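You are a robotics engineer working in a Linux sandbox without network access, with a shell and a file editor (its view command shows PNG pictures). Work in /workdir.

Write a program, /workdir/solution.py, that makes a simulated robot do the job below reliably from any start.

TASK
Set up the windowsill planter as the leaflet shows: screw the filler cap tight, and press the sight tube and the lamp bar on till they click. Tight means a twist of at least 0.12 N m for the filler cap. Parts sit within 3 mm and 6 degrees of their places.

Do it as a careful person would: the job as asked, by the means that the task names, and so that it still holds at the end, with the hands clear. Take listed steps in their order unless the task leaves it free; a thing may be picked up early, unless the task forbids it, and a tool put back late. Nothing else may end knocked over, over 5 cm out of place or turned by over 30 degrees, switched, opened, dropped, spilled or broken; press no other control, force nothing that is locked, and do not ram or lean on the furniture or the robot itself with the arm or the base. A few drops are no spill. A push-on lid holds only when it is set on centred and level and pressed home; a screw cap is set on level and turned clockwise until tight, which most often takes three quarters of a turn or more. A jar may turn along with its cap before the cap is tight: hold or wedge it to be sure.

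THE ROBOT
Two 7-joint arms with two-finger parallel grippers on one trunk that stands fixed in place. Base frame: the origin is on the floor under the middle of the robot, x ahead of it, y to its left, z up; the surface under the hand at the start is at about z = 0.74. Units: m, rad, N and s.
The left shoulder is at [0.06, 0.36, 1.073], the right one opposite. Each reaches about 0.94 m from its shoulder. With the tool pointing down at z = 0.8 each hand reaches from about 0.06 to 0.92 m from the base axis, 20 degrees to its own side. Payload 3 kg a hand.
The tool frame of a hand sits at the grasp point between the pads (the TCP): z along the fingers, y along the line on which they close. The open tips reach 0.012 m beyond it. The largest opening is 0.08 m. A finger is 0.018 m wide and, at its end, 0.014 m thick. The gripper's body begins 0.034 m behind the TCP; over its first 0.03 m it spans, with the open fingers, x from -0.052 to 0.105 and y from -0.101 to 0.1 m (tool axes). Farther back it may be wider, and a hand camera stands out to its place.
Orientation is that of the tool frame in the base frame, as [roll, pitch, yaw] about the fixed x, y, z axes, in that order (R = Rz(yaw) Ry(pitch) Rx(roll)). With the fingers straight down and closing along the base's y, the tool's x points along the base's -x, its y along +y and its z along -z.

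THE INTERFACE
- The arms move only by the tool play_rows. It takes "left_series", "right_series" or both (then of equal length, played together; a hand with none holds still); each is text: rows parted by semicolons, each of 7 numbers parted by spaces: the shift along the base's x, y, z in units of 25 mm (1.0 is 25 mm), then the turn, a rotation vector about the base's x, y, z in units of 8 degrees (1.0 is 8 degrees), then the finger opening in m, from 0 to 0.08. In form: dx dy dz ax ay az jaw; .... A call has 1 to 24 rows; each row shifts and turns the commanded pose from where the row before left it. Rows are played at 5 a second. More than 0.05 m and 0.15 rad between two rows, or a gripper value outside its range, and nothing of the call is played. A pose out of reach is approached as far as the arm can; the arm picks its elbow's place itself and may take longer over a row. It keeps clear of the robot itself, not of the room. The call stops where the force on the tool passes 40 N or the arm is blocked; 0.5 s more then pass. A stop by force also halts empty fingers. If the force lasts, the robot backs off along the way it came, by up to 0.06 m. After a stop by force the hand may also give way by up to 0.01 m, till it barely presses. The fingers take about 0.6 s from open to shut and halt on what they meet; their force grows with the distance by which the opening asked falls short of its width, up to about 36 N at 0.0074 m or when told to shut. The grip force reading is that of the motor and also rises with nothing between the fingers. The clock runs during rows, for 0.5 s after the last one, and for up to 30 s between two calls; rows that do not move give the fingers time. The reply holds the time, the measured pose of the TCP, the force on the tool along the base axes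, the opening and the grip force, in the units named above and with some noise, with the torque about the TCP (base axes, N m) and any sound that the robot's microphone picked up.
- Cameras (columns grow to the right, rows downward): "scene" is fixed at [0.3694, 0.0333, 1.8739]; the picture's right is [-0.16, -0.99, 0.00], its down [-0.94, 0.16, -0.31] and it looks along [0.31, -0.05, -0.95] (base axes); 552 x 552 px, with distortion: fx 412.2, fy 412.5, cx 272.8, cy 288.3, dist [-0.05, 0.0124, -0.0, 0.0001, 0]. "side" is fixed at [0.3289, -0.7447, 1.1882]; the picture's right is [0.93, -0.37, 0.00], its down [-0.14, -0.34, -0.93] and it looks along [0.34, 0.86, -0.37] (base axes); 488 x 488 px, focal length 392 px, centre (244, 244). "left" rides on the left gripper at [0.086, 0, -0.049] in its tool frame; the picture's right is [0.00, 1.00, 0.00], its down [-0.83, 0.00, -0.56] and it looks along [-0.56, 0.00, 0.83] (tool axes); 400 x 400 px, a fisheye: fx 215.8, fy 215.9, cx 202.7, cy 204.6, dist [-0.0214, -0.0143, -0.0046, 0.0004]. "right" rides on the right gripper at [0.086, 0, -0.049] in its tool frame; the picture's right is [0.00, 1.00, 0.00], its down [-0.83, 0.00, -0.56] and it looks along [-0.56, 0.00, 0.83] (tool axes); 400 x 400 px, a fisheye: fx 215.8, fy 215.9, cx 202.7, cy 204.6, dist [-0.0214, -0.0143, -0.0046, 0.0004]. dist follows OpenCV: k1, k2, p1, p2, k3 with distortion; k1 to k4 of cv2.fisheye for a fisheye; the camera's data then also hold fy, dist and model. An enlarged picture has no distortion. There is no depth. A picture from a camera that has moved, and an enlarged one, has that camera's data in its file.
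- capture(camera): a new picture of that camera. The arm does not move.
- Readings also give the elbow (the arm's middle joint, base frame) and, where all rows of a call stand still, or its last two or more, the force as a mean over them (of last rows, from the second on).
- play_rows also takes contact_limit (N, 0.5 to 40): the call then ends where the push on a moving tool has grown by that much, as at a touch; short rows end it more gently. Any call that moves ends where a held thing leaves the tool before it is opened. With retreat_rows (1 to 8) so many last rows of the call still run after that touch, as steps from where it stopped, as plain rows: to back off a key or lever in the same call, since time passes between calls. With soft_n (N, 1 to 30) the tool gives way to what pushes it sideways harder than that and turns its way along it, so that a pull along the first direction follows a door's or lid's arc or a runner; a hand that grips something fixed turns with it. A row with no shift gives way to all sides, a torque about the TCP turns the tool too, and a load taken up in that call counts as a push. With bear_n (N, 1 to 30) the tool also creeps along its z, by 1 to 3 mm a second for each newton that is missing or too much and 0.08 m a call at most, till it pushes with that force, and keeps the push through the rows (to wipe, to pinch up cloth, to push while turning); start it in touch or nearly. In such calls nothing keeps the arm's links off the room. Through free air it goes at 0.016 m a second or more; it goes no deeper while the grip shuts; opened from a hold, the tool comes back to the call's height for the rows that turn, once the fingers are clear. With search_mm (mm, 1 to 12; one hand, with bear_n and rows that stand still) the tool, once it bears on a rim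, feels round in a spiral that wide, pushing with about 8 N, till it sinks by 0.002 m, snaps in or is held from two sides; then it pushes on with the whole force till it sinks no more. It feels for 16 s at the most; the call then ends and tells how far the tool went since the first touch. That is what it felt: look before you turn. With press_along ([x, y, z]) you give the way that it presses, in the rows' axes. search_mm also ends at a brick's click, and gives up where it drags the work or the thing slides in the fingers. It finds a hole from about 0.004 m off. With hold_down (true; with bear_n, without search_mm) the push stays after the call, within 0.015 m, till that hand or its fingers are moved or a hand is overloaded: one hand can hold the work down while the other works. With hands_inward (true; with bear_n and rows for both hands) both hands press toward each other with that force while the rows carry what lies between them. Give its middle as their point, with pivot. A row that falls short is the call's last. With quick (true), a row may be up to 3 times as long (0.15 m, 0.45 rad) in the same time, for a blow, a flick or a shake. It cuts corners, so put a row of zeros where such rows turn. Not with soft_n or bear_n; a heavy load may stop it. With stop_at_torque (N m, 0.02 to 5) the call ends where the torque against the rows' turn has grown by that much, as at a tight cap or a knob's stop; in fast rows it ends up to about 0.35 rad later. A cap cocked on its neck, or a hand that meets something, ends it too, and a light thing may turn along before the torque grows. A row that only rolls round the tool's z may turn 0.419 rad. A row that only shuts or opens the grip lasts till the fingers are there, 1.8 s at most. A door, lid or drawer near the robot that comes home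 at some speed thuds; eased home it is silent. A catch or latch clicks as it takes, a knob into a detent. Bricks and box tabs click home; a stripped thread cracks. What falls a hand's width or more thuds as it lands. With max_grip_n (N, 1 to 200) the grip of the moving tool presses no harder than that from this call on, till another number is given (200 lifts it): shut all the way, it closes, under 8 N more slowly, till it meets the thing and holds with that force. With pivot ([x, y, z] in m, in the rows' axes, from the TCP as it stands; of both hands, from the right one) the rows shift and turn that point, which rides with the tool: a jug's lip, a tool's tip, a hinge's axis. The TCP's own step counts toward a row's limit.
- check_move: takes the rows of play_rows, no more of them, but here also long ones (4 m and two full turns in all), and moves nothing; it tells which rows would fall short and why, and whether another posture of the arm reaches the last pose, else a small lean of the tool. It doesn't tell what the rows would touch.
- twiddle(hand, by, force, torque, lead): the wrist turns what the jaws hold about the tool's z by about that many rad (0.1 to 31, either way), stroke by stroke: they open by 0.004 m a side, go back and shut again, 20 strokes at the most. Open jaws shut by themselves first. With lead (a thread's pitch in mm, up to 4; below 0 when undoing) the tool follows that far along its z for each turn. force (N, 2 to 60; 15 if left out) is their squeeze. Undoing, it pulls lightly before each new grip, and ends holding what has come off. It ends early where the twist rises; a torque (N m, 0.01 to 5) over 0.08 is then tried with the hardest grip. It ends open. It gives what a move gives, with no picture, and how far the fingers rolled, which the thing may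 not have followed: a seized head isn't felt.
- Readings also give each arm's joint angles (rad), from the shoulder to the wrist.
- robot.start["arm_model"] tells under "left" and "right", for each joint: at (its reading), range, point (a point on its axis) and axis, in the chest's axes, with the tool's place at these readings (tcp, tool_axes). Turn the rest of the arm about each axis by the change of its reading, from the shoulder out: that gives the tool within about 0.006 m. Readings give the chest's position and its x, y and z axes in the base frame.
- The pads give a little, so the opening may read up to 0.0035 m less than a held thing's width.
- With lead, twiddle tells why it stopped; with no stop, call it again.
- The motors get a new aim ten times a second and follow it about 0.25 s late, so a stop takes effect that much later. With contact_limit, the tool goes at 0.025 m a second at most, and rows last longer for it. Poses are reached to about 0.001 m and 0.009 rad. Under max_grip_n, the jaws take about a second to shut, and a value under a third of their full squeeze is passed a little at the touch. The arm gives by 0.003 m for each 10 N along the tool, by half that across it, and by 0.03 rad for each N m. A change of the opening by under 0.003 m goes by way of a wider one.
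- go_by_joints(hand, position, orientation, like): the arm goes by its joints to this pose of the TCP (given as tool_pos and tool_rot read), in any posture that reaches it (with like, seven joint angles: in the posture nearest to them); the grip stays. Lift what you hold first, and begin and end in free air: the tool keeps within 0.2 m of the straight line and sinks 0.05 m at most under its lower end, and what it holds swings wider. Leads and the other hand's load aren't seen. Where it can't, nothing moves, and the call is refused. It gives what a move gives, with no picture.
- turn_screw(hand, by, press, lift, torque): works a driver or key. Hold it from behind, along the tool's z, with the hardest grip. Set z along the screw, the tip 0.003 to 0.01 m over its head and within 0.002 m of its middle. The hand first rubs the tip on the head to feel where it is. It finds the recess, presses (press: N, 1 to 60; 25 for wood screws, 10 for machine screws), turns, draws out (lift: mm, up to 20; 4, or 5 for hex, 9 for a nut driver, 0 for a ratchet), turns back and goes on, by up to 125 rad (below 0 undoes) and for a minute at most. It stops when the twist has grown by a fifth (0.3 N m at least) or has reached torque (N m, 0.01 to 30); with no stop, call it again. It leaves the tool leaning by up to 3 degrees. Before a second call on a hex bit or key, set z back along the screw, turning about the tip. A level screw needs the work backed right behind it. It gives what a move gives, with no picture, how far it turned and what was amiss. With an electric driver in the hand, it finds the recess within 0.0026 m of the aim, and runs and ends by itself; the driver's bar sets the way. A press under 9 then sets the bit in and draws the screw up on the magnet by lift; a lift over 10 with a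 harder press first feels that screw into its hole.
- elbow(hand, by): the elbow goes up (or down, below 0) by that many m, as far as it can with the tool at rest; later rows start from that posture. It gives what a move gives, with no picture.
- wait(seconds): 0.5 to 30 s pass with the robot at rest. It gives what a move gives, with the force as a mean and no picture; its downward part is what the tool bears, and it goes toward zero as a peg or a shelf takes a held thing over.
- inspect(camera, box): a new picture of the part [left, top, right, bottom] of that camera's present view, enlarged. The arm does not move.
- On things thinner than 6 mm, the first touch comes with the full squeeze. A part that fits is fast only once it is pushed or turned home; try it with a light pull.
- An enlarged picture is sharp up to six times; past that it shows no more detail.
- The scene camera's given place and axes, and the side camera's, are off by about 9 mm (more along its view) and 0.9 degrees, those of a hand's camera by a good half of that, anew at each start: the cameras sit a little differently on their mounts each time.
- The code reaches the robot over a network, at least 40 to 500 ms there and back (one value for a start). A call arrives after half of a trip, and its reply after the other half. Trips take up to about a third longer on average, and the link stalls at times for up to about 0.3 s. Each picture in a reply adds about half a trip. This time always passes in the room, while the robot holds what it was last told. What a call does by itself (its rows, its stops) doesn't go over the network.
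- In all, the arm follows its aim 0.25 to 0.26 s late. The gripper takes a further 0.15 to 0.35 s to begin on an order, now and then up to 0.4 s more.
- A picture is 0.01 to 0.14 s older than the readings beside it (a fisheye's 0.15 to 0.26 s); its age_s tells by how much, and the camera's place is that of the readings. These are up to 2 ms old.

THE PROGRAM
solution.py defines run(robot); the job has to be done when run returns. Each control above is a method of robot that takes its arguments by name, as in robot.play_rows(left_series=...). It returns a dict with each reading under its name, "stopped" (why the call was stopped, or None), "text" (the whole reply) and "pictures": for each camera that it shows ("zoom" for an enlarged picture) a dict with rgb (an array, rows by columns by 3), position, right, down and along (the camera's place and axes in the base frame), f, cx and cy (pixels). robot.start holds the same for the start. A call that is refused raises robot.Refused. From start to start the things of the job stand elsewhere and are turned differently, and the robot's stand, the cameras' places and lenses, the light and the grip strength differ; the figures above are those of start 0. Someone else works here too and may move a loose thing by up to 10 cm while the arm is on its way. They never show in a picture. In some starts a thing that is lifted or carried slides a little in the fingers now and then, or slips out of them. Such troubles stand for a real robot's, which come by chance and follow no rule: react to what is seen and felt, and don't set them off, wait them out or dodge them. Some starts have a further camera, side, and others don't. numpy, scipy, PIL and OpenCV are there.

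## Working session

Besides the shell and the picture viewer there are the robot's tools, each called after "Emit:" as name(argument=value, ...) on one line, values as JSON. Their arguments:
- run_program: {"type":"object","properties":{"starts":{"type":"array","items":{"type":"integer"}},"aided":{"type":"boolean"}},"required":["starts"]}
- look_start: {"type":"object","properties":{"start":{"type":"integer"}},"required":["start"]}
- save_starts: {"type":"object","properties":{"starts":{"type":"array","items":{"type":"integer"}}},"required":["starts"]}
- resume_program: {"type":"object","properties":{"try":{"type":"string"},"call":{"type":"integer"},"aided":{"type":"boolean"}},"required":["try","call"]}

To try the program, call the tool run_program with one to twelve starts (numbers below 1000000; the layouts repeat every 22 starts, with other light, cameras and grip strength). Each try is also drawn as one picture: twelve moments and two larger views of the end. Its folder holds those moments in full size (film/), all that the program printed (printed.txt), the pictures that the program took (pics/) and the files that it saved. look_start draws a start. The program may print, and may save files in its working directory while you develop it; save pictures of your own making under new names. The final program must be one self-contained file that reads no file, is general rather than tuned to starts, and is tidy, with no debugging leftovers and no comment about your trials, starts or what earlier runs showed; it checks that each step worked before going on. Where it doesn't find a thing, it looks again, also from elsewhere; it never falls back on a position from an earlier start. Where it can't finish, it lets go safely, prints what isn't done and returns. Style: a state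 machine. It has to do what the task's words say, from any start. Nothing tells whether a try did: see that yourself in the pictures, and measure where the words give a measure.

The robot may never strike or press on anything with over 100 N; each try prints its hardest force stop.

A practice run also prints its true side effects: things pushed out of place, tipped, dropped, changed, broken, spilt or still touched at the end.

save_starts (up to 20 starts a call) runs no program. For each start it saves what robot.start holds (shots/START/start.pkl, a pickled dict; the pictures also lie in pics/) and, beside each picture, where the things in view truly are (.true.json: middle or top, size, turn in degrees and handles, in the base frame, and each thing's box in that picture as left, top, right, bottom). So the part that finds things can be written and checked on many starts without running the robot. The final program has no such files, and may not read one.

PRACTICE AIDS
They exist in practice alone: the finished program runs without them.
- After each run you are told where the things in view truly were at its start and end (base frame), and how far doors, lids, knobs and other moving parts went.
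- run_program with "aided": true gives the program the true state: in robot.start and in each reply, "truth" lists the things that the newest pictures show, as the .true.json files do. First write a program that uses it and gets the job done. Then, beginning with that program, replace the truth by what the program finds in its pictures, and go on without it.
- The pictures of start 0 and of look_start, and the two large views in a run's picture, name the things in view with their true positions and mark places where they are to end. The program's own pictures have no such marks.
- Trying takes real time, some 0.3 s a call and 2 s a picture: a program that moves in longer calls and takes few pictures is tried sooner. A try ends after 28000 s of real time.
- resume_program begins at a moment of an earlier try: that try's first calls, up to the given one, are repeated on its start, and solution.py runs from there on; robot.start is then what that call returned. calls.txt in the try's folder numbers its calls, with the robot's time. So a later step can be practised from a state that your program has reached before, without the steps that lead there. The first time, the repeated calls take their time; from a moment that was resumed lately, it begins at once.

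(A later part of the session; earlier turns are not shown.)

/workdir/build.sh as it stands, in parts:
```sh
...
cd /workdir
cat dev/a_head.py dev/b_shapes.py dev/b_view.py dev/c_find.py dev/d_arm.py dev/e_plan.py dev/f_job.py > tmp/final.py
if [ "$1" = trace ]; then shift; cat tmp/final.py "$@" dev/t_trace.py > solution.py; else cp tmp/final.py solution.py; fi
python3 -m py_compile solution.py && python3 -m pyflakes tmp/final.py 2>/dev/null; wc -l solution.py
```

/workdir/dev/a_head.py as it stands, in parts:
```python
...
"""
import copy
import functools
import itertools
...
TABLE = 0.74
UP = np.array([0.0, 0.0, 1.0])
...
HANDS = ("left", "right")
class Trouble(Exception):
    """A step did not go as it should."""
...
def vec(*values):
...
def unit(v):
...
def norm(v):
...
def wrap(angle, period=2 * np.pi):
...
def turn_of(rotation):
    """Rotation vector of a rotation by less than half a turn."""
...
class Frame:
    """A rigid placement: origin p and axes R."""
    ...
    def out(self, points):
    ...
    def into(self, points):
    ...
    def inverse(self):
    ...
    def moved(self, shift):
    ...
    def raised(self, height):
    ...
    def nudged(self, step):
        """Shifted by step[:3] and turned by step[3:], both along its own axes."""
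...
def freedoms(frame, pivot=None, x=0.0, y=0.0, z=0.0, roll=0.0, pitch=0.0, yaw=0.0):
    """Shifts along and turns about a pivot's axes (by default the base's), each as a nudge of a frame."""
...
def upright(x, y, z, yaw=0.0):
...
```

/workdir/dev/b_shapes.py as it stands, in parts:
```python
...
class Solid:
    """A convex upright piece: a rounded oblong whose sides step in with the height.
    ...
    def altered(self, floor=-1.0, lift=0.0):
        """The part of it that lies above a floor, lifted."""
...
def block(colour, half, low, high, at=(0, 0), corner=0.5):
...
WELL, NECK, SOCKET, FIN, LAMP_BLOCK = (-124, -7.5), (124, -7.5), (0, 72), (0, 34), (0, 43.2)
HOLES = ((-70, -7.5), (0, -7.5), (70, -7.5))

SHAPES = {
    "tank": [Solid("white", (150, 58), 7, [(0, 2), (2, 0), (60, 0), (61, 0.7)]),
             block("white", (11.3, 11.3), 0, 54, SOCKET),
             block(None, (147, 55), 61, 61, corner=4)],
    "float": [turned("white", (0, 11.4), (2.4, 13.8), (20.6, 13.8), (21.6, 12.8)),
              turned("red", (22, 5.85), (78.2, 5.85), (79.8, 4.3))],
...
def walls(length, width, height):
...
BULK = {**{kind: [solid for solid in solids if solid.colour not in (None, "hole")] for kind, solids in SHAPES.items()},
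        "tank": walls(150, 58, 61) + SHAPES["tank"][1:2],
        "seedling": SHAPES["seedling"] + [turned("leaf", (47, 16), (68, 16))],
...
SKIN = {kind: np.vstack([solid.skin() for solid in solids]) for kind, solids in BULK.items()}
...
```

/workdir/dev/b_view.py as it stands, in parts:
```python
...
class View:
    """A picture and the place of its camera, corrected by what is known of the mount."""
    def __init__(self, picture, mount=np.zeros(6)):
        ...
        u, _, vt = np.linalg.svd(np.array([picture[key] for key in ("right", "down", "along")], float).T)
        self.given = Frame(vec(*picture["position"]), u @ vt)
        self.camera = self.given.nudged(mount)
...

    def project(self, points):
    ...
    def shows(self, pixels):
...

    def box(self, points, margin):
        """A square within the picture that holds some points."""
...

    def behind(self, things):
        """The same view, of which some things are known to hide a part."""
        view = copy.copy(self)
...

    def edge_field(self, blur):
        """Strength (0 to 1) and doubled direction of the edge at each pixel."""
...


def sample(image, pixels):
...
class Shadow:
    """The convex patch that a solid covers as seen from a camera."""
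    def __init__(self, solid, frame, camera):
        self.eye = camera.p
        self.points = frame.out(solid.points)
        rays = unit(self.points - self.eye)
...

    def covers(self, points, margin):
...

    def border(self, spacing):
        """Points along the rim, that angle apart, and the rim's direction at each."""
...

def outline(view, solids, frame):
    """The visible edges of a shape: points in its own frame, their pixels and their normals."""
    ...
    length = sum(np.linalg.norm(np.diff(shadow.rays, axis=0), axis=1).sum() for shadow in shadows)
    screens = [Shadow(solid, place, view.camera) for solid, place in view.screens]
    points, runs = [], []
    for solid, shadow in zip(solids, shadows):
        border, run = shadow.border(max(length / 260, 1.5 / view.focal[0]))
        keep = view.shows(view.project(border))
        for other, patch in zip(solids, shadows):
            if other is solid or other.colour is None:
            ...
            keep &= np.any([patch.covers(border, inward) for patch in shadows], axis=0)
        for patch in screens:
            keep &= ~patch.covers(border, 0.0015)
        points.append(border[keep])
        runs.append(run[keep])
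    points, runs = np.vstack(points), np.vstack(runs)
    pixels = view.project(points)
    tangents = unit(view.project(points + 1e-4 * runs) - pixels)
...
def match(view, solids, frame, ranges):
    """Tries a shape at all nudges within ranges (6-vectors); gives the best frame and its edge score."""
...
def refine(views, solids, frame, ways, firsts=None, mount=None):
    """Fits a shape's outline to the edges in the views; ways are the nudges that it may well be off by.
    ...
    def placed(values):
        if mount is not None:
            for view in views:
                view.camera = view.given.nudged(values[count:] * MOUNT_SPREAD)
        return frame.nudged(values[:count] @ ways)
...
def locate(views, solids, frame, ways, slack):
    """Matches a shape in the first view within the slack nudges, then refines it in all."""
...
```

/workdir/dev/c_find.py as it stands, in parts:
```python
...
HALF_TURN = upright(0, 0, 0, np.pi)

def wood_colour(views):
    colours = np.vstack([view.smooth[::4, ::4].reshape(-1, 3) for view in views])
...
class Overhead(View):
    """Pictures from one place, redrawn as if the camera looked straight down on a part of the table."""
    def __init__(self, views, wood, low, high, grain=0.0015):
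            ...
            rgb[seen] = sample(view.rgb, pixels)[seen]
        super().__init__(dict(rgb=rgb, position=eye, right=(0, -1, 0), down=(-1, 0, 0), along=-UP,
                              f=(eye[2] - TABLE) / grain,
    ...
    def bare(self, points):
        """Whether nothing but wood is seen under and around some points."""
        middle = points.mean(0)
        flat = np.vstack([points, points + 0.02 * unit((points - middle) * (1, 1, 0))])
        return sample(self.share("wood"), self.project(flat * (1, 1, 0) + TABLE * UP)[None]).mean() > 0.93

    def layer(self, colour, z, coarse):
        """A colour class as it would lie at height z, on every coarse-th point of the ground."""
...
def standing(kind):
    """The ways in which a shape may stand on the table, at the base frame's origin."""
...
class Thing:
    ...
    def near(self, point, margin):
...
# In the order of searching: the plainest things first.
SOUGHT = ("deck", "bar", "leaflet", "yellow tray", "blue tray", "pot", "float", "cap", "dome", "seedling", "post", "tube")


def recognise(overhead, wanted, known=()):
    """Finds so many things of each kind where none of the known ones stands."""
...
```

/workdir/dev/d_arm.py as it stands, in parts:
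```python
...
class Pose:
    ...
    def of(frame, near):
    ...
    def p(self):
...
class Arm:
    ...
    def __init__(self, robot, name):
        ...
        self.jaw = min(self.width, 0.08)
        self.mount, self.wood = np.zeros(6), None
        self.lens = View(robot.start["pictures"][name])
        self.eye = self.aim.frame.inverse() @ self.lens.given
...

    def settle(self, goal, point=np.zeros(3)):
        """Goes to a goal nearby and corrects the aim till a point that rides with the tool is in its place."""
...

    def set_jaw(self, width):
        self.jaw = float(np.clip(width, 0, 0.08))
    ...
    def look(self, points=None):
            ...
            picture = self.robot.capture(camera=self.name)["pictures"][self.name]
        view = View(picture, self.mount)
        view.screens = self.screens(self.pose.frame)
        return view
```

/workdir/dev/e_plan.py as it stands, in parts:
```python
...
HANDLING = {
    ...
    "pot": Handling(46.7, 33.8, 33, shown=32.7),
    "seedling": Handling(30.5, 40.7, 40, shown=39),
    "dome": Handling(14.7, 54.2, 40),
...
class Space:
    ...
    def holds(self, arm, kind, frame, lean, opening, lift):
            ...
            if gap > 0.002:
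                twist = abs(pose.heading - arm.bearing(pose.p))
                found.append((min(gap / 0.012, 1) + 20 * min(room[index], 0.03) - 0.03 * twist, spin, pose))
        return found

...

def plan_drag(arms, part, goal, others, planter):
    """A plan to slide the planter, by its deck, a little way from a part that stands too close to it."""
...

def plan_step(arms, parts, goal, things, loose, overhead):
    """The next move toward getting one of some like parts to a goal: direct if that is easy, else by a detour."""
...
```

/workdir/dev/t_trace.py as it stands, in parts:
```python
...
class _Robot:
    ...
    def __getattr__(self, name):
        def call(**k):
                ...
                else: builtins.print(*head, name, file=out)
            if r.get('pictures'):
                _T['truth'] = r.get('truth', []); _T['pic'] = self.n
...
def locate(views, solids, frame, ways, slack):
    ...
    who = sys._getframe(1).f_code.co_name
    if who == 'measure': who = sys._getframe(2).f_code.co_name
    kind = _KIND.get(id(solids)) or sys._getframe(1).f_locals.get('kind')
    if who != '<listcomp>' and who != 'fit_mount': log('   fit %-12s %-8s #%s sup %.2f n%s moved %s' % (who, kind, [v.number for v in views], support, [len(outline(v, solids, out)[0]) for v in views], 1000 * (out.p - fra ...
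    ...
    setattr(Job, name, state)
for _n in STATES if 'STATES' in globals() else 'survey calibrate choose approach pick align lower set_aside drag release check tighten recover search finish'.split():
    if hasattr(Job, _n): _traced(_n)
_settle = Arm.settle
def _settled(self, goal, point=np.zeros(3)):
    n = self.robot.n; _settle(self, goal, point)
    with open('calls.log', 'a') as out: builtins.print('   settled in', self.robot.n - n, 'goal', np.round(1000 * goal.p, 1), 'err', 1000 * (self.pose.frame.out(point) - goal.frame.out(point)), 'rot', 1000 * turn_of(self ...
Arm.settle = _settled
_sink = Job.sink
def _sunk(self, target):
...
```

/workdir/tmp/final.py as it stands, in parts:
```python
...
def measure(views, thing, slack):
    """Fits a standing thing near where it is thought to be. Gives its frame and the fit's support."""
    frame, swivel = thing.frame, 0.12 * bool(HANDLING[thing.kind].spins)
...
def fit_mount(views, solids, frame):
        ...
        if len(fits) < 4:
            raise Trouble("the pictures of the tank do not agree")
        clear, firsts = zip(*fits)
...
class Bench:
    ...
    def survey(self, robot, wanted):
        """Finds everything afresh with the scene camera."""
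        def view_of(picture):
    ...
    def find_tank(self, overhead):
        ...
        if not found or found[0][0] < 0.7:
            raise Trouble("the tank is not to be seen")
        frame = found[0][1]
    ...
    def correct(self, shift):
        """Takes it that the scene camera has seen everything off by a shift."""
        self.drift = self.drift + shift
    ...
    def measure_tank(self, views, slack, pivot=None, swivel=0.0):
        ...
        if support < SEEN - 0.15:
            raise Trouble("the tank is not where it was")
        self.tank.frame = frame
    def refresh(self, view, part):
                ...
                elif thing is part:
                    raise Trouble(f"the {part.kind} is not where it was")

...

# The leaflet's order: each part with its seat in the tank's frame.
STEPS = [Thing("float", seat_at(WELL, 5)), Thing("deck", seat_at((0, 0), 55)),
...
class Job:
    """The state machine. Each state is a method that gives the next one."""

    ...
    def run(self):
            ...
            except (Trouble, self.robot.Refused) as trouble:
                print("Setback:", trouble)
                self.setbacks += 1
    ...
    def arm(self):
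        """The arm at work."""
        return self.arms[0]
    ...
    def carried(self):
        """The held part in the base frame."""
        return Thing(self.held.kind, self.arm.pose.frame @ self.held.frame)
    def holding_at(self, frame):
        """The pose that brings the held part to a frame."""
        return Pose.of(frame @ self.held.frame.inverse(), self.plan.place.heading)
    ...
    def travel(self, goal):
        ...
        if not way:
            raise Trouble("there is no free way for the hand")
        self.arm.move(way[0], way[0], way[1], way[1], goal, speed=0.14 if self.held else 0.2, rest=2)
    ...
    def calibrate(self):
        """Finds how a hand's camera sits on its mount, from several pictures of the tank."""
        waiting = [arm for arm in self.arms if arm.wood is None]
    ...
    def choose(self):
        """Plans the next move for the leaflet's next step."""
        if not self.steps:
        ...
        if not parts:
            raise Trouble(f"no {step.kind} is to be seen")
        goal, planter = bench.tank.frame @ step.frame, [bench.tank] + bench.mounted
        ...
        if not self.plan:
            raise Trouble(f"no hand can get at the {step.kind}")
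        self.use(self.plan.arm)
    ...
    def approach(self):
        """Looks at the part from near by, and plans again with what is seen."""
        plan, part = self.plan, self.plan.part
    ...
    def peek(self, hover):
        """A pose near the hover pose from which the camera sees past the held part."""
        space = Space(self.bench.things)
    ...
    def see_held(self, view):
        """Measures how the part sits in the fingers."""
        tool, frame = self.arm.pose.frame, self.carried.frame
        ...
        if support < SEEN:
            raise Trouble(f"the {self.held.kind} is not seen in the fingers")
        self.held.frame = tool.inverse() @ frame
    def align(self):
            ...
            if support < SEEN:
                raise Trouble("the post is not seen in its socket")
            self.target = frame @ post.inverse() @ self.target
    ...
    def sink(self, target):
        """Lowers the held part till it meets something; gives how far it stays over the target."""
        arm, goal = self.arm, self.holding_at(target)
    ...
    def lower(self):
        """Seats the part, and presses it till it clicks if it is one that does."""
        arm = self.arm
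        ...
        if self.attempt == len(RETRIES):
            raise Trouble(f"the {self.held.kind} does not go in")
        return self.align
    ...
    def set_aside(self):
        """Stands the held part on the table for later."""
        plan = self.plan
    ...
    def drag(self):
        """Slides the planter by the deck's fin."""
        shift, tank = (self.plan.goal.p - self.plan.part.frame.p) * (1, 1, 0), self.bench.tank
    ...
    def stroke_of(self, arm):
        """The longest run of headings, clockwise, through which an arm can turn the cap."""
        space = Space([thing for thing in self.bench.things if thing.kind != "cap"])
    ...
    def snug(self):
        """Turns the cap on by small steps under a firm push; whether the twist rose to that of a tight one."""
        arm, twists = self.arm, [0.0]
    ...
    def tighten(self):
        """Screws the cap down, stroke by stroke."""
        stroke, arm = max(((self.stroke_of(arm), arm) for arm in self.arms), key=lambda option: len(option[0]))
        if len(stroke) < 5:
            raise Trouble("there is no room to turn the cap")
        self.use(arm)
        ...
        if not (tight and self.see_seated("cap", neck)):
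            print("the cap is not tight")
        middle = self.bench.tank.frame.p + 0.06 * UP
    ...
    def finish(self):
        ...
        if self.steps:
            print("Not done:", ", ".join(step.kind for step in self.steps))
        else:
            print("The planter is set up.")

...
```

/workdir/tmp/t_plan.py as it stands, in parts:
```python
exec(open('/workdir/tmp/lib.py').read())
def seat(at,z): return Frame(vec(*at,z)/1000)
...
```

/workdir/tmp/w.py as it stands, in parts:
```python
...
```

```bash
cd /workdir; cp -r dev tmp/dev_024; cat > tmp/e1.py <<'E'
import sys; sys.path.insert(0,'/workdir/tmp'); from ed import *
# ---- shapes
sub('b_shapes.py','''SHAPES = {
    "tank": [Solid("white", (150, 58), 7, [(0, 2), (2, 0), (60, 0), (61, 0.7)]),
             block("white", (11.3, 11.3), 0, 54, SOCKET),
             block(None, (147, 55), 61, 61, corner=4)],
''','''TUB = Solid("white", (150, 58), 7, [(0, 2), (2, 0), (60, 0), (61, 0.7)])
POST_SOCKET = block("white", (11.3, 11.3), 0, 54, SOCKET)
SHAPES = {
    "tub": [TUB],
    "tank": [TUB, POST_SOCKET, block(None, (147, 55), 61, 61, corner=4)],
''')
sub('b_shapes.py','walls(150, 58, 61) + SHAPES["tank"][1:2]','walls(150, 58, 61) + [POST_SOCKET]')
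# ---- view
sub('b_view.py','''    def box(self, points, margin):''','''    def visible(self, points, margin=0.0015):
        """Which points are in the picture and not hidden."""
        seen = self.shows(self.project(points))
        for solid, frame in self.screens:
            seen[seen] = ~Shadow(solid, frame, self.camera).hides(points[seen], margin)
        return seen

    def box(self, points, margin):''')
sub('b_view.py','''        """The same view, of which some things are known to hide a part."""''','''        """The same view, of which some things may hide a part."""''')
sub('b_view.py','''    def edge_field(self, blur):''','''    def without(self, colour):
        """The same view with all shades of one colour made alike, so that shadows on it have no edges."""
        view, colour = copy.copy(self), unit(colour)
        view.rgb, view.smooth = (np.float32(3 * (image - (image @ colour)[..., None] * colour) + 60)
                                 for image in (self.rgb, self.smooth))
        view.fields = {}
        return view

    def edge_field(self, blur):''')
sub('b_view.py','''        self.eye = camera.p
''','''        self.solid, self.frame, self.eye = solid, frame, camera.p
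''')
sub('b_view.py','''    def border(self, spacing):''','''    def hides(self, points, margin):
        """Which points it covers and stands in front of."""
        hidden = self.covers(points, margin)
        if self.solid.colour != "hand" and hidden.any():
            here, beyond = (self.solid.distance(self.frame.into(points + step * unit(points - self.eye)))
                            for step in (0, 0.001))
            hidden &= beyond >= here
        return hidden

    def border(self, spacing):''')
sub('b_view.py','''    screens = [Shadow(solid, place, view.camera) for solid, place in view.screens]
''','')
sub('b_view.py','''        keep = view.shows(view.project(border))
''','''        keep = np.ones(len(border), bool)
''')
sub('b_view.py','''        for patch in screens:
            keep &= ~patch.covers(border, 0.0015)
''','')
sub('b_view.py','''    points, runs = np.vstack(points), np.vstack(runs)
''','''    seen = view.visible(np.vstack(points))
    points, runs = np.vstack(points)[seen], np.vstack(runs)[seen]
''')
# ---- find
swap('c_find.py','''        for view in views:
            pixels = view.project(ground)''','''        super().__init__''','''        self.covered = np.zeros(ground.shape[:2], bool)
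        for view in views:
            seen = view.visible(ground, 0.008)
            rgb[seen] = sample(view.rgb, view.project(ground))[seen]
            self.covered |= seen
''')
swap('c_find.py','''        middle = points.mean(0)
''','''    def layer(''','''        outward = unit((points - points.mean(0)) * (1, 1, 0))
        flat = np.vstack([points + margin * outward for margin in (0, 0.015, 0.03)]) * (1, 1, 0) + TABLE * UP
        return sample(self.share("wood") * self.covered, self.project(flat)[None]).mean() > 0.95

''')
swap('c_find.py','def recognise(',None,'''def recognise(overhead, wanted, known, refuted=()):
    """Finds so many things of each kind where none of the known ones stands.

    A refuted thing is one that a closer look did not confirm; its place counts for less.
    """
    things = list(known)

    def free(frame):
        standing_there = (thing for thing in things if thing.kind in PARTS + ("tank", "leaflet"))
        return frame.p[0] < 1.02 and not any(thing.near(frame.p, 0.008) for thing in standing_there)

    for kind in (kind for kind in SOUGHT if wanted[kind]):
        count, allowed = wanted[kind], free if "tray" not in kind else lambda frame: True
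        places = overhead.search(kind, standing(kind), allowed, 25 if kind in ("tube", "post") else 3 * count + 2)
        doubts = [thing.frame.p for thing in refuted if thing.kind == kind]
        places = [(worth - 0.4 * sum(norm(frame.p - doubt) < 0.025 for doubt in doubts), frame) for worth, frame in places]
        for worth, frame in sorted(places, key=lambda place: -place[0]):
            if count and worth > 0.9 and allowed(frame):
                things.append(Thing(kind, frame))
                count -= 1
    return things[len(known):]
''')
sub('c_find.py','''SOUGHT = ("deck", "bar", "leaflet", "yellow tray", "blue tray", "pot", "float", "cap", "dome", "seedling", "post", "tube")
''','''SCENERY = ("leaflet", "yellow tray", "blue tray")
PARTS = ("deck", "bar", "pot", "float", "cap", "dome", "seedling", "post", "tube")
SOUGHT = PARTS[:2] + SCENERY + PARTS[2:]
''')
# ---- arm
swap('d_arm.py','    def settle(','    def set_jaw(','''    def settle(self, goal, point=np.zeros(3), tolerance=0.0015):
        """Goes to a goal nearby and corrects the aim till a point that rides with the tool is in its place."""
        aim = goal
        for _ in range(3):
            self.move(aim, speed=0.025, swing=0.4, rest=1, contact_limit=8)
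            here = self.pose.frame
            miss = (here.out(point) - goal.frame.out(point)) * (1, 1, 0.6)
            if norm(miss) < tolerance and norm(here.R - goal.frame.R) < 0.02:
                break
            aim = aim.toward(Pose.of(goal.frame @ here.inverse() @ aim.frame, goal.heading), 0.8)
        self.aim = goal

    def bear(self, force):
        """Creeps down or up till the tool presses on what is under it with about that force."""
        for _ in range(10):
            missing = force - self.force[2]
            if abs(missing) < 1.3 + 0.1 * force:
                break
            self.move(self.aim.raised(-np.clip(0.00045 * missing, -0.004, 0.003)), rest=1)

''')
sub('d_arm.py','''        self.mount, self.wood = np.zeros(6), None
''','''        self.mount, self.wood, self.mishaps = np.zeros(6), None, []
''')
sub('d_arm.py','''        view = View(picture, self.mount)
''','''        view = View({**picture, "position": self.pose.frame.out(self.eye.p)}, self.mount)
''')
# ---- plan
sub('e_plan.py','''                twist = abs(pose.heading - arm.bearing(pose.p))
                found.append((min(gap / 0.012, 1) + 20 * min(room[index], 0.03) - 0.03 * twist, spin, pose))
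''','''                worth = min(gap / 0.012, 1) + 20 * min(room[index], 0.03) - 0.03 * abs(pose.heading - arm.bearing(pose.p))
                failures = sum(norm((pose.p - tried.p)[:2]) < 0.02 and abs(pose.heading - tried.heading) < 0.6
                               for tried in arm.mishaps)
                found.append((worth - 0.4 * failures, spin, pose))
''')
swap('e_plan.py','def plan_drag(','def plan_step(','''def plan_drag(arms, part, goal, things, planter):
    """A plan to slide the planter, by its deck, a little way from a part that stands too close to it."""
    deck = next(thing for thing in planter if thing.kind == "deck")
    rest = [thing for thing in things if thing not in planter + [part]]
    for way in (0.018, 0.03):
        shift = -way * np.sign(deck.frame.into(part.frame.p)[1]) * deck.frame.R[:, 1]
        after = [Thing(thing.kind, thing.frame.moved(shift)) for thing in planter]
        if plan_move(arms, part, goal.moved(shift), rest + after):
            plan = plan_move(arms, deck, deck.frame.moved(shift), [thing for thing in things if thing is not deck])
            return plan and replace(plan, purpose="drag")
    return None


''')
E
python3 tmp/e1.py
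cat > dev/f_job.py <<'E'


# ---------------------------------------------------------------- what stands where

DECK_HEIGHT = 0.055
DECKED = SHAPES["tank"] + [solid.altered(lift=DECK_HEIGHT) for solid in SHAPES["deck"]]
SEEN = 0.6


def fit_mount(views, frame):
    """Finds how a hand camera sits on its mount from its views of the empty tank. Gives that and the tank's frame."""
    inside = views[0].project(frame.out(SKIN["tank"] * (0.7, 0.5, 1)))
    white = np.median(sample(views[0].smooth, inside[None])[0], axis=0)
    hues, mount = [view.without(white) for view in views], np.zeros(6)
    ways = freedoms(frame, x=0.02, y=0.02, yaw=0.05)
    for slack in (0.03, 0.006, 0.003):
        fits = [(view, *locate([view], [TUB], frame, freedoms(frame, None, 0.01, 0.01, 0.01, 0.02, 0.02, 0.05),
                               freedoms(frame, x=slack, y=slack, z=slack / 2, yaw=2 * slack))) for view in hues]
        fits = [(view, first) for view, first, support in fits if support > SEEN + 0.1]
        if len(fits) < 4:
            raise Trouble("the pictures of the tank do not agree")
        clear, firsts = zip(*fits)
        frame, _ = refine(clear, [TUB], frame, ways, firsts, mount)
        for view in views + hues:
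            view.camera = view.given.nudged(mount)

    def socket_seen(guess):
        return sum(match(view.behind([Thing("tub", guess)]), [POST_SOCKET], guess, freedoms(guess, x=0.001, y=0.001))[1]
                   for view in views)

    frame, _ = refine(views + hues, SHAPES["tank"], max(frame, frame @ HALF_TURN, key=socket_seen), ways, None, mount)
    return mount, frame


class Bench:
    """The things on the table: the tank, the parts mounted on it, the loose parts and the rest."""

    def __init__(self):
        self.tank, self.mounted, self.loose, self.fixed, self.refuted = None, [], [], [], []
        self.overhead, self.drift = None, np.zeros(3)

    @property
    def planter(self):
        return [self.tank] + self.mounted if self.tank else []

    @property
    def things(self):
        return self.fixed + self.loose + self.planter

    def others(self, thing):
        return [other for other in self.things if other is not thing]

    def on_tank(self, kind):
        return next((part for part in self.mounted if part.kind == kind), None)

    def survey(self, robot, wanted):
        """Finds everything afresh with the scene camera."""
        def view_of(picture):
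            return View({**picture, "position": picture["position"] + self.drift})

        views = [view_of(robot.capture(camera="scene")["pictures"]["scene"])]
        for x, y in itertools.product((0.47, 0.87), (-0.36, 0.08, 0.52)):
            box = views[0].box(patch_of_table(x, y, 0.22), 0)
            views.append(view_of(robot.inspect(camera="scene", box=box)["pictures"]["zoom"]))
        self.overhead = Overhead(views, wood_colour(views[1:4]), (0.24, -0.62), (1.15, 0.78))
        self.find_tank(self.overhead)
        found = recognise(self.overhead, wanted + Counter(SCENERY), self.planter, self.refuted)
        self.loose = [thing for thing in found if thing.kind in PARTS]
        self.fixed = [thing for thing in found if thing.kind in SCENERY]
        back = max((thing.frame.p[0] + 0.19 for thing in found if thing.kind == "leaflet"), default=1.02)
        self.fixed.append(Thing("wall", upright(back, 0, TABLE, -np.pi / 2)))

    def correct(self, shift):
        """Takes it that the scene camera has seen everything off by a shift."""
        self.drift = self.drift + shift
        self.overhead.camera = self.overhead.camera.moved(shift)
        for thing in self.loose + self.fixed:
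            thing.frame = thing.frame.moved(shift)

    def move_tank(self, frame):
        for part in self.mounted:
            part.frame = frame @ self.tank.frame.inverse() @ part.frame
        self.tank.frame = frame

    def find_tank(self, overhead):
        kind, height = ("deck", DECK_HEIGHT) if self.on_tank("deck") else ("tank", 0)
        found = overhead.search(kind, [rest.raised(height) for rest in standing(kind)])
        if not found or found[0][0] < 0.7:
            raise Trouble("the tank is not to be seen")
        frame = found[0][1]
        self.tank = self.tank or Thing("tank", frame)
        before = self.tank.frame.yaw
        self.move_tank(upright(*frame.p[:2], TABLE, before + wrap(frame.yaw - before, np.pi)))

    def measure_tank(self, views, slack, pivot=None, swivel=0.0):
        """Fits the planter near where it was, if the views show enough of it; it may have swivelled about a pivot."""
        solids = DECKED if self.on_tank("deck") else SHAPES["tank"]
        views = [view.behind(part for part in self.mounted + self.loose if part is not self.on_tank("deck"))
                 for view in views]
        frame = upright(*self.tank.frame.p[:2], TABLE, self.tank.frame.yaw)
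        if len(outline(views[0], solids, frame)[0]) < 25:
            return
        frame, support = locate(views, solids, frame, freedoms(frame, x=0.01, y=0.01, z=0.0015, yaw=0.05),
                                freedoms(frame, pivot, x=slack, y=slack, yaw=4 * slack + swivel))
        if support < SEEN - 0.15:
            raise Trouble("the tank is not where it was")
        self.move_tank(frame)

    def screened(self, view, thing):
        """A view of a thing, of which its neighbours may hide a part."""
        return view.behind(other for other in self.loose + self.planter
                           if other is not thing and other.near(thing.frame.p, 0.12))

    def measure(self, views, thing, slack):
        """Fits a standing thing near where it is thought to be. Gives its frame and the fit's support."""
        frame, swivel = thing.frame, 0.12 * bool(HANDLING[thing.kind].spins)
        return locate([self.screened(view, thing) for view in views], SHAPES[thing.kind], frame,
                      freedoms(frame, x=0.01, y=0.01, z=0.002, yaw=swivel), freedoms(frame, x=slack, y=slack, yaw=swivel))

    def confirm(self, views, part, slack):
        """Measures a part that has to be there."""
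        frame, support = self.measure(views, part, slack)
        if support < SEEN:
            self.refuted.append(Thing(part.kind, part.frame))
            raise Trouble(f"the {part.kind} is not where it was")
        part.frame = frame

    def refresh(self, view, part):
        """Corrects the places of a part and of those neighbours that a view shows in full."""
        for thing in self.loose:
            if (thing is not part and norm(thing.frame.p - part.frame.p) < 0.2
                    and self.screened(view, thing).visible(thing.skin).mean() > 0.9):
                frame, support = self.measure([view], thing, 0.015)
                if support > SEEN + 0.1:
                    thing.frame = frame
        self.confirm([view], part, 0.02)


# ---------------------------------------------------------------- the job

def seat_at(spot, height):
    return Frame(vec(*spot, height) / 1000)


# The leaflet's order: each part with its seat in the tank's frame.
STEPS = [Thing("float", seat_at(WELL, 5)), Thing("deck", seat_at((0, 0), 55)),
         Thing("cap", seat_at(NECK, 72.7)), Thing("tube", seat_at(WELL, 65)),
         *[Thing(kind, seat_at(HOLES[hole], height))
           for kind, height in (("pot", 33), ("seedling", 36), ("dome", 65)) for hole in (1, 0, 2)],
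         Thing("post", seat_at(SOCKET, 5)), Thing("bar", seat_at((0, 28.8), 195))]
CAP_HOME, CAP_PITCH, CAP_TORQUE, CAP_STROKE = seat_at(NECK, 65), 0.0025, 0.19, 2.6

# Looks at the tank for calibration: its point in the picture's middle, heading, lean and distance.
SIGHTS = [((0, 0), 0, 0, 0.35), ((0, 0.13), 0.3, 0, 0.3), ((0, 0.05), 1.5, 0, 0.2), ((-0.12, 0), 0, -0.2, 0.36),
          ((0, -0.1), -0.3, 0, 0.22), ((0, -0.05), -1.5, 0, 0.33), ((0, 0), -2.9, 0.1, 0.27)]
# The middles of the squares in which the hand cameras search the table.
TOUR = [(0.5, 0.55), (0.8, 0.55), (0.8, 0.25), (0.5, 0.25), (0.5, -0.05), (0.8, -0.05), (0.8, -0.35), (0.5, -0.35)]
# Sideways offsets, in mm, at which a part that does not go in is tried again.
RETRIES = [(0, 0), (0, 0), (1.3, 0), (-1.3, 0), (0, 1.3), (0, -1.3), (1.7, 1.7), (-1.7, -1.7), (1.7, -1.7), (-1.7, 1.7)]
DEPTH_TOLERANCE = 0.0035
MOST_SETBACKS, MOST_STATES = 14, 400


class Job:
    """The state machine. Each state is a method that gives the next one."""

    def __init__(self, robot):
        self.robot, self.bench = robot, Bench()
        self.arms = [Arm(robot, name) for name in HANDS]
        self.steps = list(STEPS)
        self.plan = self.held = self.seat = self.target = self.sight = None
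        self.attempt = self.setbacks = 0
        self.dragged = self.cap_tight = False
        self.troubles = (Trouble, robot.Refused, ValueError, IndexError, cv2.error)

    def run(self):
        state = self.survey
        for _ in range(MOST_STATES):
            try:
                state = state()
            except self.troubles as trouble:
                self.note(trouble)
                state = self.recover
            if state is None or self.setbacks > MOST_SETBACKS:
                break
        self.finish()

    # ------------------------------------------------------------ helpers

    def note(self, setback):
        print("Setback:", setback)
        self.setbacks += 1

    @property
    def arm(self):
        """The arm at work."""
        return self.arms[0]

    @property
    def how(self):
        return HANDLING[self.plan.part.kind]

    @property
    def carried(self):
        """The held part in the base frame."""
        return Thing(self.held.kind, self.arm.pose.frame @ self.held.frame)

    @property
    def needed(self):
        return Counter(step.kind for step in self.steps)

    def holding_at(self, frame):
        """The pose that brings the held part to a frame."""
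        return Pose.of(frame @ self.held.frame.inverse(), self.plan.place.heading)

    def hovering_over(self, frame):
        return self.holding_at(frame).raised(self.how.entry / 1000 + HOVER)

    def use(self, arm):
        if arm is not self.arm:
            self.park(self.arm)
            self.arms.reverse()

    def use_nearer(self, point):
        self.use(min(self.arms, key=lambda arm: norm(arm.shoulder - point)))

    def way_to(self, arm, goal):
        opening = self.how.width if self.held else 1000 * arm.jaw
        return Space(self.bench.things).route(arm, arm.aim, goal, opening, self.held)

    def park(self, arm):
        if norm(arm.aim.p - arm.home.p) > 0.02:
            arm.move(*self.way_to(arm, arm.home) or (arm.aim.level(arm.home.p[2]), arm.home))

    def travel(self, goal):
        way = self.way_to(self.arm, goal)
        if not way:
            raise Trouble("there is no free way for the hand")
        self.arm.move(way[0], way[0], way[1], way[1], goal, speed=0.14 if self.held else 0.2, rest=2)
        self.feel_held()

    def feel_grip(self, kind):
        """Makes sure that the fingers have shut on the right width."""
        if abs(1000 * self.arm.width - HANDLING[kind].width + 1) > 3:
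            raise Trouble(f"the {kind} is not between the pads")

    def feel_held(self):
        if self.held and self.arm.width < 0.005:
            raise Trouble(f"the {self.held.kind} has left the fingers")

    def go_to_see(self, thing, heading):
        """Takes the hand camera to where it sees a thing well, at about that heading if it can."""
        arm, space, points = self.arm, Space(self.bench.things), thing.skin
        middle, distance, options = points.mean(0), 0.17 + 0.4 * np.ptp(SKIN[thing.kind], axis=0).max(), []
        bearing = arm.bearing(middle)
        for way, lean in itertools.product((heading, bearing, bearing + 1.5, bearing - 1.5), (0.1, 0.45)):
            pose = space.vantage(arm, middle, way, lean, distance)
            if pose:
                share = self.bench.screened(arm.imagine(pose), thing).visible(points).mean()
                options.append((share - 0.03 * len(options), pose))
                if share > 0.7:
                    break
        if not options:
            raise Trouble(f"there is no place to see the {thing.kind} from")
        self.travel(max(options, key=lambda option: option[0])[1])

    # ------------------------------------------------------------ finding things

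    def survey(self):
        """Takes the arms out of the scene camera's way and finds everything."""
        for arm in self.arms:
            self.park(arm)
        self.bench.survey(self.robot, self.needed)
        return self.calibrate

    def calibrate(self):
        """Finds how a hand's camera sits on its mount, from several pictures of the tank."""
        waiting = [arm for arm in self.arms if arm.wood is None]
        if not waiting:
            return self.search
        self.use(waiting[-1])
        arm, bench, views = self.arm, self.bench, []
        before = bench.tank.frame.p
        for (ahead, aside), heading, lean, distance in SIGHTS:
            point = bench.tank.frame.p + (ahead, arm.side * aside, 0.03)
            pose = Space(bench.things).vantage(arm, point, arm.bearing(point) + arm.side * heading, lean, distance)
            if pose:
                self.travel(pose)
                views.append(arm.look())
                if len(views) == 1:
                    bench.find_tank(Overhead(views, wood_colour(views), before - 0.27, before + 0.27))
        arm.mount, bench.tank.frame = fit_mount(views, bench.tank.frame)
        arm.wood = wood_colour(views)
        if len(waiting) == 2:
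            bench.correct(bench.tank.frame.p - before)
        return self.calibrate

    def search(self):
        """Goes over the table with the hand cameras for parts that the scene camera has not found."""
        bench = self.bench
        for x, y in TOUR:
            missing, middle = self.needed - Counter(part.kind for part in bench.loose), vec(x, y, TABLE)
            if not missing:
                break
            self.use_nearer(middle)
            arm = self.arm
            pose = Space(bench.things).vantage(arm, middle, arm.bearing(middle), -0.1, 0.38)
            if not pose:
                continue
            self.travel(pose)
            views = [arm.look()] + [arm.look(patch_of_table(x + ahead, y + aside, 0.1))
                                    for ahead, aside in itertools.product((-0.09, 0.09), repeat=2)]
            for part in recognise(Overhead(views, arm.wood, middle - 0.21, middle + 0.21), missing, bench.things):
                part.frame, support = bench.measure([arm.look(part.skin)], part, 0.008)
                if support > SEEN + 0.15:
                    bench.loose.append(part)
        return self.scout

    def scout(self):
        """Makes sure where the lamp post stands, since it is tall enough to be in an arm's way."""
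        for post in [part for part in self.bench.loose if part.kind == "post"]:
            self.use_nearer(post.frame.p)
            self.go_to_see(post, self.arm.bearing(post.frame.p))
            self.bench.refresh(self.arm.look(), post)
        return self.choose

    def choose(self):
        """Plans the next move for the leaflet's next step."""
        bench = self.bench
        if bench.on_tank("cap") and not self.cap_tight:
            return self.tighten
        if not self.steps:
            return None
        step = self.steps[0]
        parts = [part for part in bench.loose if part.kind == step.kind]
        if not parts:
            raise Trouble(f"no {step.kind} is to be seen")
        goal = bench.tank.frame @ step.frame
        self.plan = plan_step(self.arms, parts, goal, bench.things, bench.loose, bench.overhead)
        if not self.plan and bench.on_tank("deck") and not self.dragged:
            self.plan = plan_drag(self.arms, parts[0], goal, bench.things, bench.planter)
        if not self.plan:
            raise Trouble(f"no hand can get at the {step.kind}")
        self.use(self.plan.arm)
        return self.approach

    def approach(self):
        """Looks at the part from near by, and plans again with what is seen."""
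        plan, part = self.plan, self.plan.part
        self.arm.jaw = (self.how.width + JAW_PLAYS[0]) / 1000
        self.go_to_see(part, plan.pick.heading)
        self.sight = self.arm.look()
        self.bench.refresh(self.sight, part)
        fresh = plan_move([self.arm], part, plan.goal, self.bench.others(part))
        if not fresh:
            self.note(f"there is less room round the {part.kind} than there seemed to be")
            return self.choose
        self.plan = replace(fresh, purpose=plan.purpose)
        return self.pick

    # ------------------------------------------------------------ moving a part

    def pick(self):
        """Measures the part from right over it, grips it and lifts it."""
        plan, part, arm = self.plan, self.plan.part, self.arm
        arm.jaw = plan.opening / 1000
        self.travel(plan.pick.raised(LIFT))
        self.bench.confirm([arm.look(part.skin), self.sight], part, 0.005)
        plan.pick = Pose.of(part.frame @ plan.load.frame.inverse(), plan.pick.heading)
        arm.settle(plan.pick.raised(LIFT - 0.004))
        arm.move(plan.pick.raised(0.004), speed=0.025, contact_limit=5)
        arm.settle(plan.pick)
        arm.set_jaw(0)
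        self.feel_grip(part.kind)
        if plan.purpose == "drag":
            return self.drag
        self.bench.loose.remove(part)
        self.held = Thing(part.kind, arm.pose.frame.inverse() @ part.frame)
        arm.move(arm.aim.raised(LIFT), speed=0.06)
        self.feel_held()
        self.seat, self.attempt = self.bench.tank.frame.inverse() @ plan.goal, 0
        return self.align if plan.purpose == "seat" else self.set_aside

    def peek(self, hover):
        """A pose near the hover pose from which the camera sees past the held part."""
        space = Space(self.bench.things)
        poses = [hover.moved(self.bench.tank.frame.R @ offset / 1000) for offset in self.how.peeks]
        return next((pose for pose in poses if space.free(self.arm, [pose], 0.012, self.how.width, self.held)), hover)

    def see_held(self, view):
        """Measures how the part sits in the fingers."""
        tool, frame, solids = self.arm.pose.frame, self.carried.frame, SHAPES[self.held.kind]
        ways = freedoms(frame, tool, 0.002, 0.0005, 0.002, 0.02, 0.04, 0.01)
        still = refine([view], solids, frame, ways)
        slid = locate([view], solids, frame, ways, freedoms(frame, tool, x=0.005, z=0.007, pitch=0.12))
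        frame, support = slid if slid[1] > still[1] + 0.05 else still
        if support < SEEN:
            raise Trouble(f"the {self.held.kind} is not seen in the fingers")
        self.held.frame = tool.inverse() @ frame

    def see_seat(self, views, slack):
        """Measures what the held part goes on: the post for the bar, else the planter. Gives the seat's frame."""
        bench = self.bench
        if self.held.kind != "bar":
            bench.measure_tank(views, slack)
            return bench.tank.frame @ self.seat
        post = bench.on_tank("post")
        frame, support = locate([bench.screened(views[0], post)], SHAPES["post"], post.frame,
                                freedoms(post.frame, None, 0.003, 0.003, 0, 0.015, 0.015),
                                freedoms(post.frame, x=0.008, y=0.008))
        if support < SEEN:
            raise Trouble("the post is not seen in its socket")
        return frame @ post.frame.inverse() @ bench.tank.frame @ self.seat

    def align(self):
        """Measures the held part and its seat, from over that."""
        arm = self.arm
        self.travel(self.peek(self.hovering_over(self.bench.tank.frame @ self.seat)))
        wide = arm.look().behind([self.carried])
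        target = self.see_seat([wide], 0.015)
        self.travel(self.hovering_over(target))
        close = arm.look(np.vstack([self.carried.skin, Thing(self.held.kind, target).skin]))
        self.see_held(close)
        self.target = self.see_seat([wide, close.behind([self.carried])], 0.002)
        return self.lower

    def sink(self, target):
        """Lowers the held part till it meets something; gives how far it stays over the target."""
        arm, goal = self.arm, self.holding_at(target)
        arm.settle(goal.raised(self.how.entry / 1000 + 0.003), self.held.frame.p, 0.0008)
        for _ in range(4):
            before = arm.pose.p[2]
            arm.go(arm.aim.level(goal.p[2] - 0.003), speed=0.012, contact_limit=self.how.push)
            short = self.carried.frame.p[2] - target.p[2]
            if short < DEPTH_TOLERANCE / 2 or before - arm.pose.p[2] < 0.0007:
                break
        self.feel_held()
        return short

    def lower(self):
        """Seats the part, and presses it till it clicks if it is one that does."""
        arm = self.arm
        arm.heard = ""
        seated = self.sink(self.target.moved(vec(*RETRIES[self.attempt], 0) / 1000)) < DEPTH_TOLERANCE
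        if seated and self.how.click:
            arm.bear(self.how.click)
            seated = "snap" in arm.heard
        if seated:
            return self.release
        self.attempt += 1
        arm.move(arm.aim.level(self.hovering_over(self.target).p[2]), speed=0.04)
        if self.attempt == len(RETRIES):
            raise Trouble(f"the {self.held.kind} does not go in")
        return self.align

    def let_go(self):
        if self.arm.force[2] > 3:
            self.arm.bear(1.5)
        self.arm.set_jaw(self.plan.opening / 1000)
        self.held = None
        self.arm.move(self.arm.aim.raised(LIFT), speed=0.06, rest=2)

    def set_aside(self):
        """Stands the held part on the table for later."""
        plan = self.plan
        self.travel(self.hovering_over(plan.goal))
        self.see_held(self.arm.look(self.carried.skin))
        if self.sink(plan.goal) > DEPTH_TOLERANCE:
            raise Trouble(f"something lies where the {plan.part.kind} was to wait")
        self.bench.loose.append(Thing(plan.part.kind, plan.goal))
        self.let_go()
        return self.choose

    def drag(self):
        """Slides the planter by the deck's fin."""
        arm, bench = self.arm, self.bench
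        shift = (self.plan.goal.p - self.plan.part.frame.p) * (1, 1, 0)
        self.dragged = True
        arm.move(arm.aim.moved(shift), speed=0.015, rest=1, contact_limit=10)
        bench.move_tank(bench.tank.frame.moved(shift))
        self.let_go()
        bench.measure_tank([arm.look()], 0.01)
        return self.choose

    def release(self):
        self.bench.mounted.append(Thing(self.steps.pop(0).kind, self.target))
        self.let_go()
        return self.check

    def see_seated(self, part):
        """Whether the hand camera shows a mounted part at its seat."""
        shown, target = HANDLING[part.kind].shown / 1000, part.frame
        solids = [solid.altered(shown) for solid in SHAPES[part.kind] if solid.high > shown]
        points = np.vstack([solid.points for solid in solids])
        frame, support = locate([self.arm.look(target.out(points))], solids, target,
                                freedoms(target, None, 0.002, 0.002, 0.002, 0.02, 0.02, 0.01),
                                freedoms(target, x=0.004, y=0.004))
        return support > 0.3 and norm((frame.out(points) - target.out(points)).mean(0)) < 0.004

    def see_planter(self, pivot=None, swivel=0.0):
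        tank = self.bench.tank
        self.go_to_see(Thing("tub", tank.frame), self.arm.bearing(tank.frame.p))
        self.bench.measure_tank([self.arm.look()], 0.01, pivot, swivel)

    def check(self):
        """Looks whether the part stayed in its seat; if not at once, then again from elsewhere."""
        part = self.bench.mounted[-1]
        seated = self.see_seated(part)
        if not seated or part.kind in ("float", "post"):
            self.see_planter()
        if not (seated or self.see_seated(part)):
            self.bench.mounted.pop()
            self.steps.insert(0, Thing(part.kind, self.seat))
            raise Trouble(f"the {part.kind} is not seen in its seat")
        return self.choose

    # ------------------------------------------------------------ the cap

    def cap_grip(self, heading):
        return Pose.at((self.bench.tank.frame @ CAP_HOME).p + 0.0183 * UP, heading)

    def stroke_of(self, arm):
        """The longest run of headings, clockwise, through which an arm can turn the cap."""
        space = Space(self.bench.others(self.bench.on_tank("cap")))
        headings = arm.bearing(self.cap_grip(0).p) + np.arange(3.6, -3.7, -0.1)
        runs = itertools.groupby(headings, lambda heading: space.free(arm, [self.cap_grip(heading)], 0.004, 44))
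        return max((list(run) for free, run in runs if free), key=len, default=[])[1:-1]

    def snug(self):
        """Turns the cap on by small steps under a firm push; whether the twist rose to that of a tight one."""
        arm, twists = self.arm, []
        arm.bear(16)
        for _ in range(30):
            arm.move(Pose.at(arm.aim.p, arm.aim.heading - 0.012))
            twists.append(arm.moment[2])
            if sum(twists[-4:]) > 4 * CAP_TORQUE:
                return True
            if len(twists) > 7 and np.mean(twists[-4:]) < CAP_TORQUE / 4:
                break
        return False

    def turn_cap(self, first, last):
        """One stroke, pressing down so that the tank does not turn along; whether the cap got tight."""
        arm = self.arm
        arm.move(self.cap_grip(first))
        arm.settle(self.cap_grip(first), tolerance=0.001)
        arm.set_jaw(0)
        self.feel_grip("cap")
        arm.bear(8)
        end = Pose.at(arm.aim.p - CAP_PITCH * (first - last) / (2 * np.pi) * UP, last)
        tight = not arm.go(end, swing=0.55, stop_at_torque=0.11) and self.snug()
        arm.bear(1.5)
        arm.set_jaw(0.046)
        return tight

    def tighten(self):
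        """Screws the cap down, stroke by stroke."""
        bench = self.bench
        stroke, arm = max(((self.stroke_of(arm), arm) for arm in self.arms), key=lambda option: len(option[0]))
        if len(stroke) < 5:
            raise Trouble("there is no room to turn the cap")
        self.use(arm)
        middle, half = (stroke[0] + stroke[-1]) / 2, min(stroke[0] - stroke[-1], CAP_STROKE) / 2
        arm.jaw = 0.046
        self.travel(self.cap_grip(middle + half).raised(LIFT))
        bench.measure_tank([arm.look()], 0.015)
        arm.settle(self.cap_grip(middle + half).raised(0.04))
        arm.move(self.cap_grip(middle + half), speed=0.025, contact_limit=5)
        tight = any(self.turn_cap(middle + half, middle - half) for _ in range(int(15 / half)))
        arm.move(arm.aim.raised(LIFT), speed=0.06, rest=2)
        cap = bench.on_tank("cap")
        cap.frame = bench.tank.frame @ CAP_HOME
        self.cap_tight = tight and self.see_seated(cap)
        self.see_planter(cap.frame, 0.3)
        if not self.cap_tight:
            raise Trouble("the cap is not tight")
        return self.choose

    # ------------------------------------------------------------ when things go wrong

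    def put_back(self):
        """Stands a held part where it came from, opens the fingers and draws them up."""
        arm = self.arm
        if self.held and arm.width > 0.005:
            back = Pose.of(self.plan.part.frame @ self.held.frame.inverse(), self.plan.pick.heading)
            high = max(arm.aim.p[2], back.p[2] + 0.22)
            way = self.way_to(arm, back.raised(LIFT)) or (arm.aim.level(high), back.level(high), back.raised(LIFT))
            arm.go(*way, speed=0.1, rest=2)
            arm.go(arm.aim.level(back.p[2] - 0.004), speed=0.02, contact_limit=3)
        self.held = None
        if arm.jaw == 0:
            arm.set_jaw(arm.width + JAW_PLAYS[1] / 1000)
        if arm.aim.p[2] < arm.home.p[2] - LIFT:
            arm.go(arm.aim.raised(LIFT), speed=0.06)

    def recover(self):
        """Frees the hand, so as to look at everything anew and try another way."""
        self.arm.mishaps.append(self.arm.aim)
        self.put_back()
        return self.survey

    def finish(self):
        """Lets go, takes the hands clear and tells how far the job got."""
        with contextlib.suppress(*self.troubles):
            if self.arm.jaw == 0:
                self.put_back()
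        for arm in self.arms:
            with contextlib.suppress(*self.troubles):
                self.park(arm)
        left = [f"seat the {step.kind}" for step in self.steps] + ["tighten the cap"] * (not self.cap_tight)
        print("Not done: " + ", ".join(left) if left else "The planter is set up.")


def run(robot):
    Job(robot).run()
E
cat > tmp/e2.py <<'E'
import sys; sys.path.insert(0,'/workdir/tmp'); from ed import *
sub('a_head.py','import copy\n','import contextlib\nimport copy\n')
sub('c_find.py','def wood_colour(views):','''def patch_of_table(x, y, half):
    """The corners of a square on the table."""
    return np.array(list(itertools.product((x - half, x + half), (y - half, y + half), [TABLE])))


def wood_colour(views):''')
sub('t_trace.py',"if who == 'measure': who = sys._getframe(2).f_code.co_name","if who == 'measure': who = sys._getframe(2).f_code.co_name\n    if who == 'confirm': who = 'c_' + sys._getframe(3).f_code.co_name")
sub('t_trace.py',"sys._getframe(1).f_locals.get('kind')","getattr(sys._getframe(1).f_locals.get('part'), 'kind', 'tank')")
sub('t_trace.py',"search finish","search scout finish")
sub('t_trace.py',"def _settled(self, goal, point=np.zeros(3)):\n    n = self.robot.n; _settle(self, goal, point)","def _settled(self, goal, point=np.zeros(3), tolerance=0.0015):\n    n = self.robot.n; _settle(self, goal, point, tolerance)")
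sub('t_trace.py',"_sink = Job.sink","""_see_held = Job.see_held
def _seen_held(self, view):
    was = self.held.frame; _see_held(self, view); log('   held moved', 1000 * (self.held.frame.p - was.p), 'turn %.1f' % np.degrees(norm(turn_of(self.held.frame.R @ was.R.T))), 'w %.1f' % (1000 * self.arm.width), _error(self.held.kind, self.carried.frame, view.truth))
Job.see_held = _seen_held
_sink = Job.sink""")
E
python3 tmp/e2.py; ./build.sh trace tmp/w.py
```

```text
1848 solution.py
```

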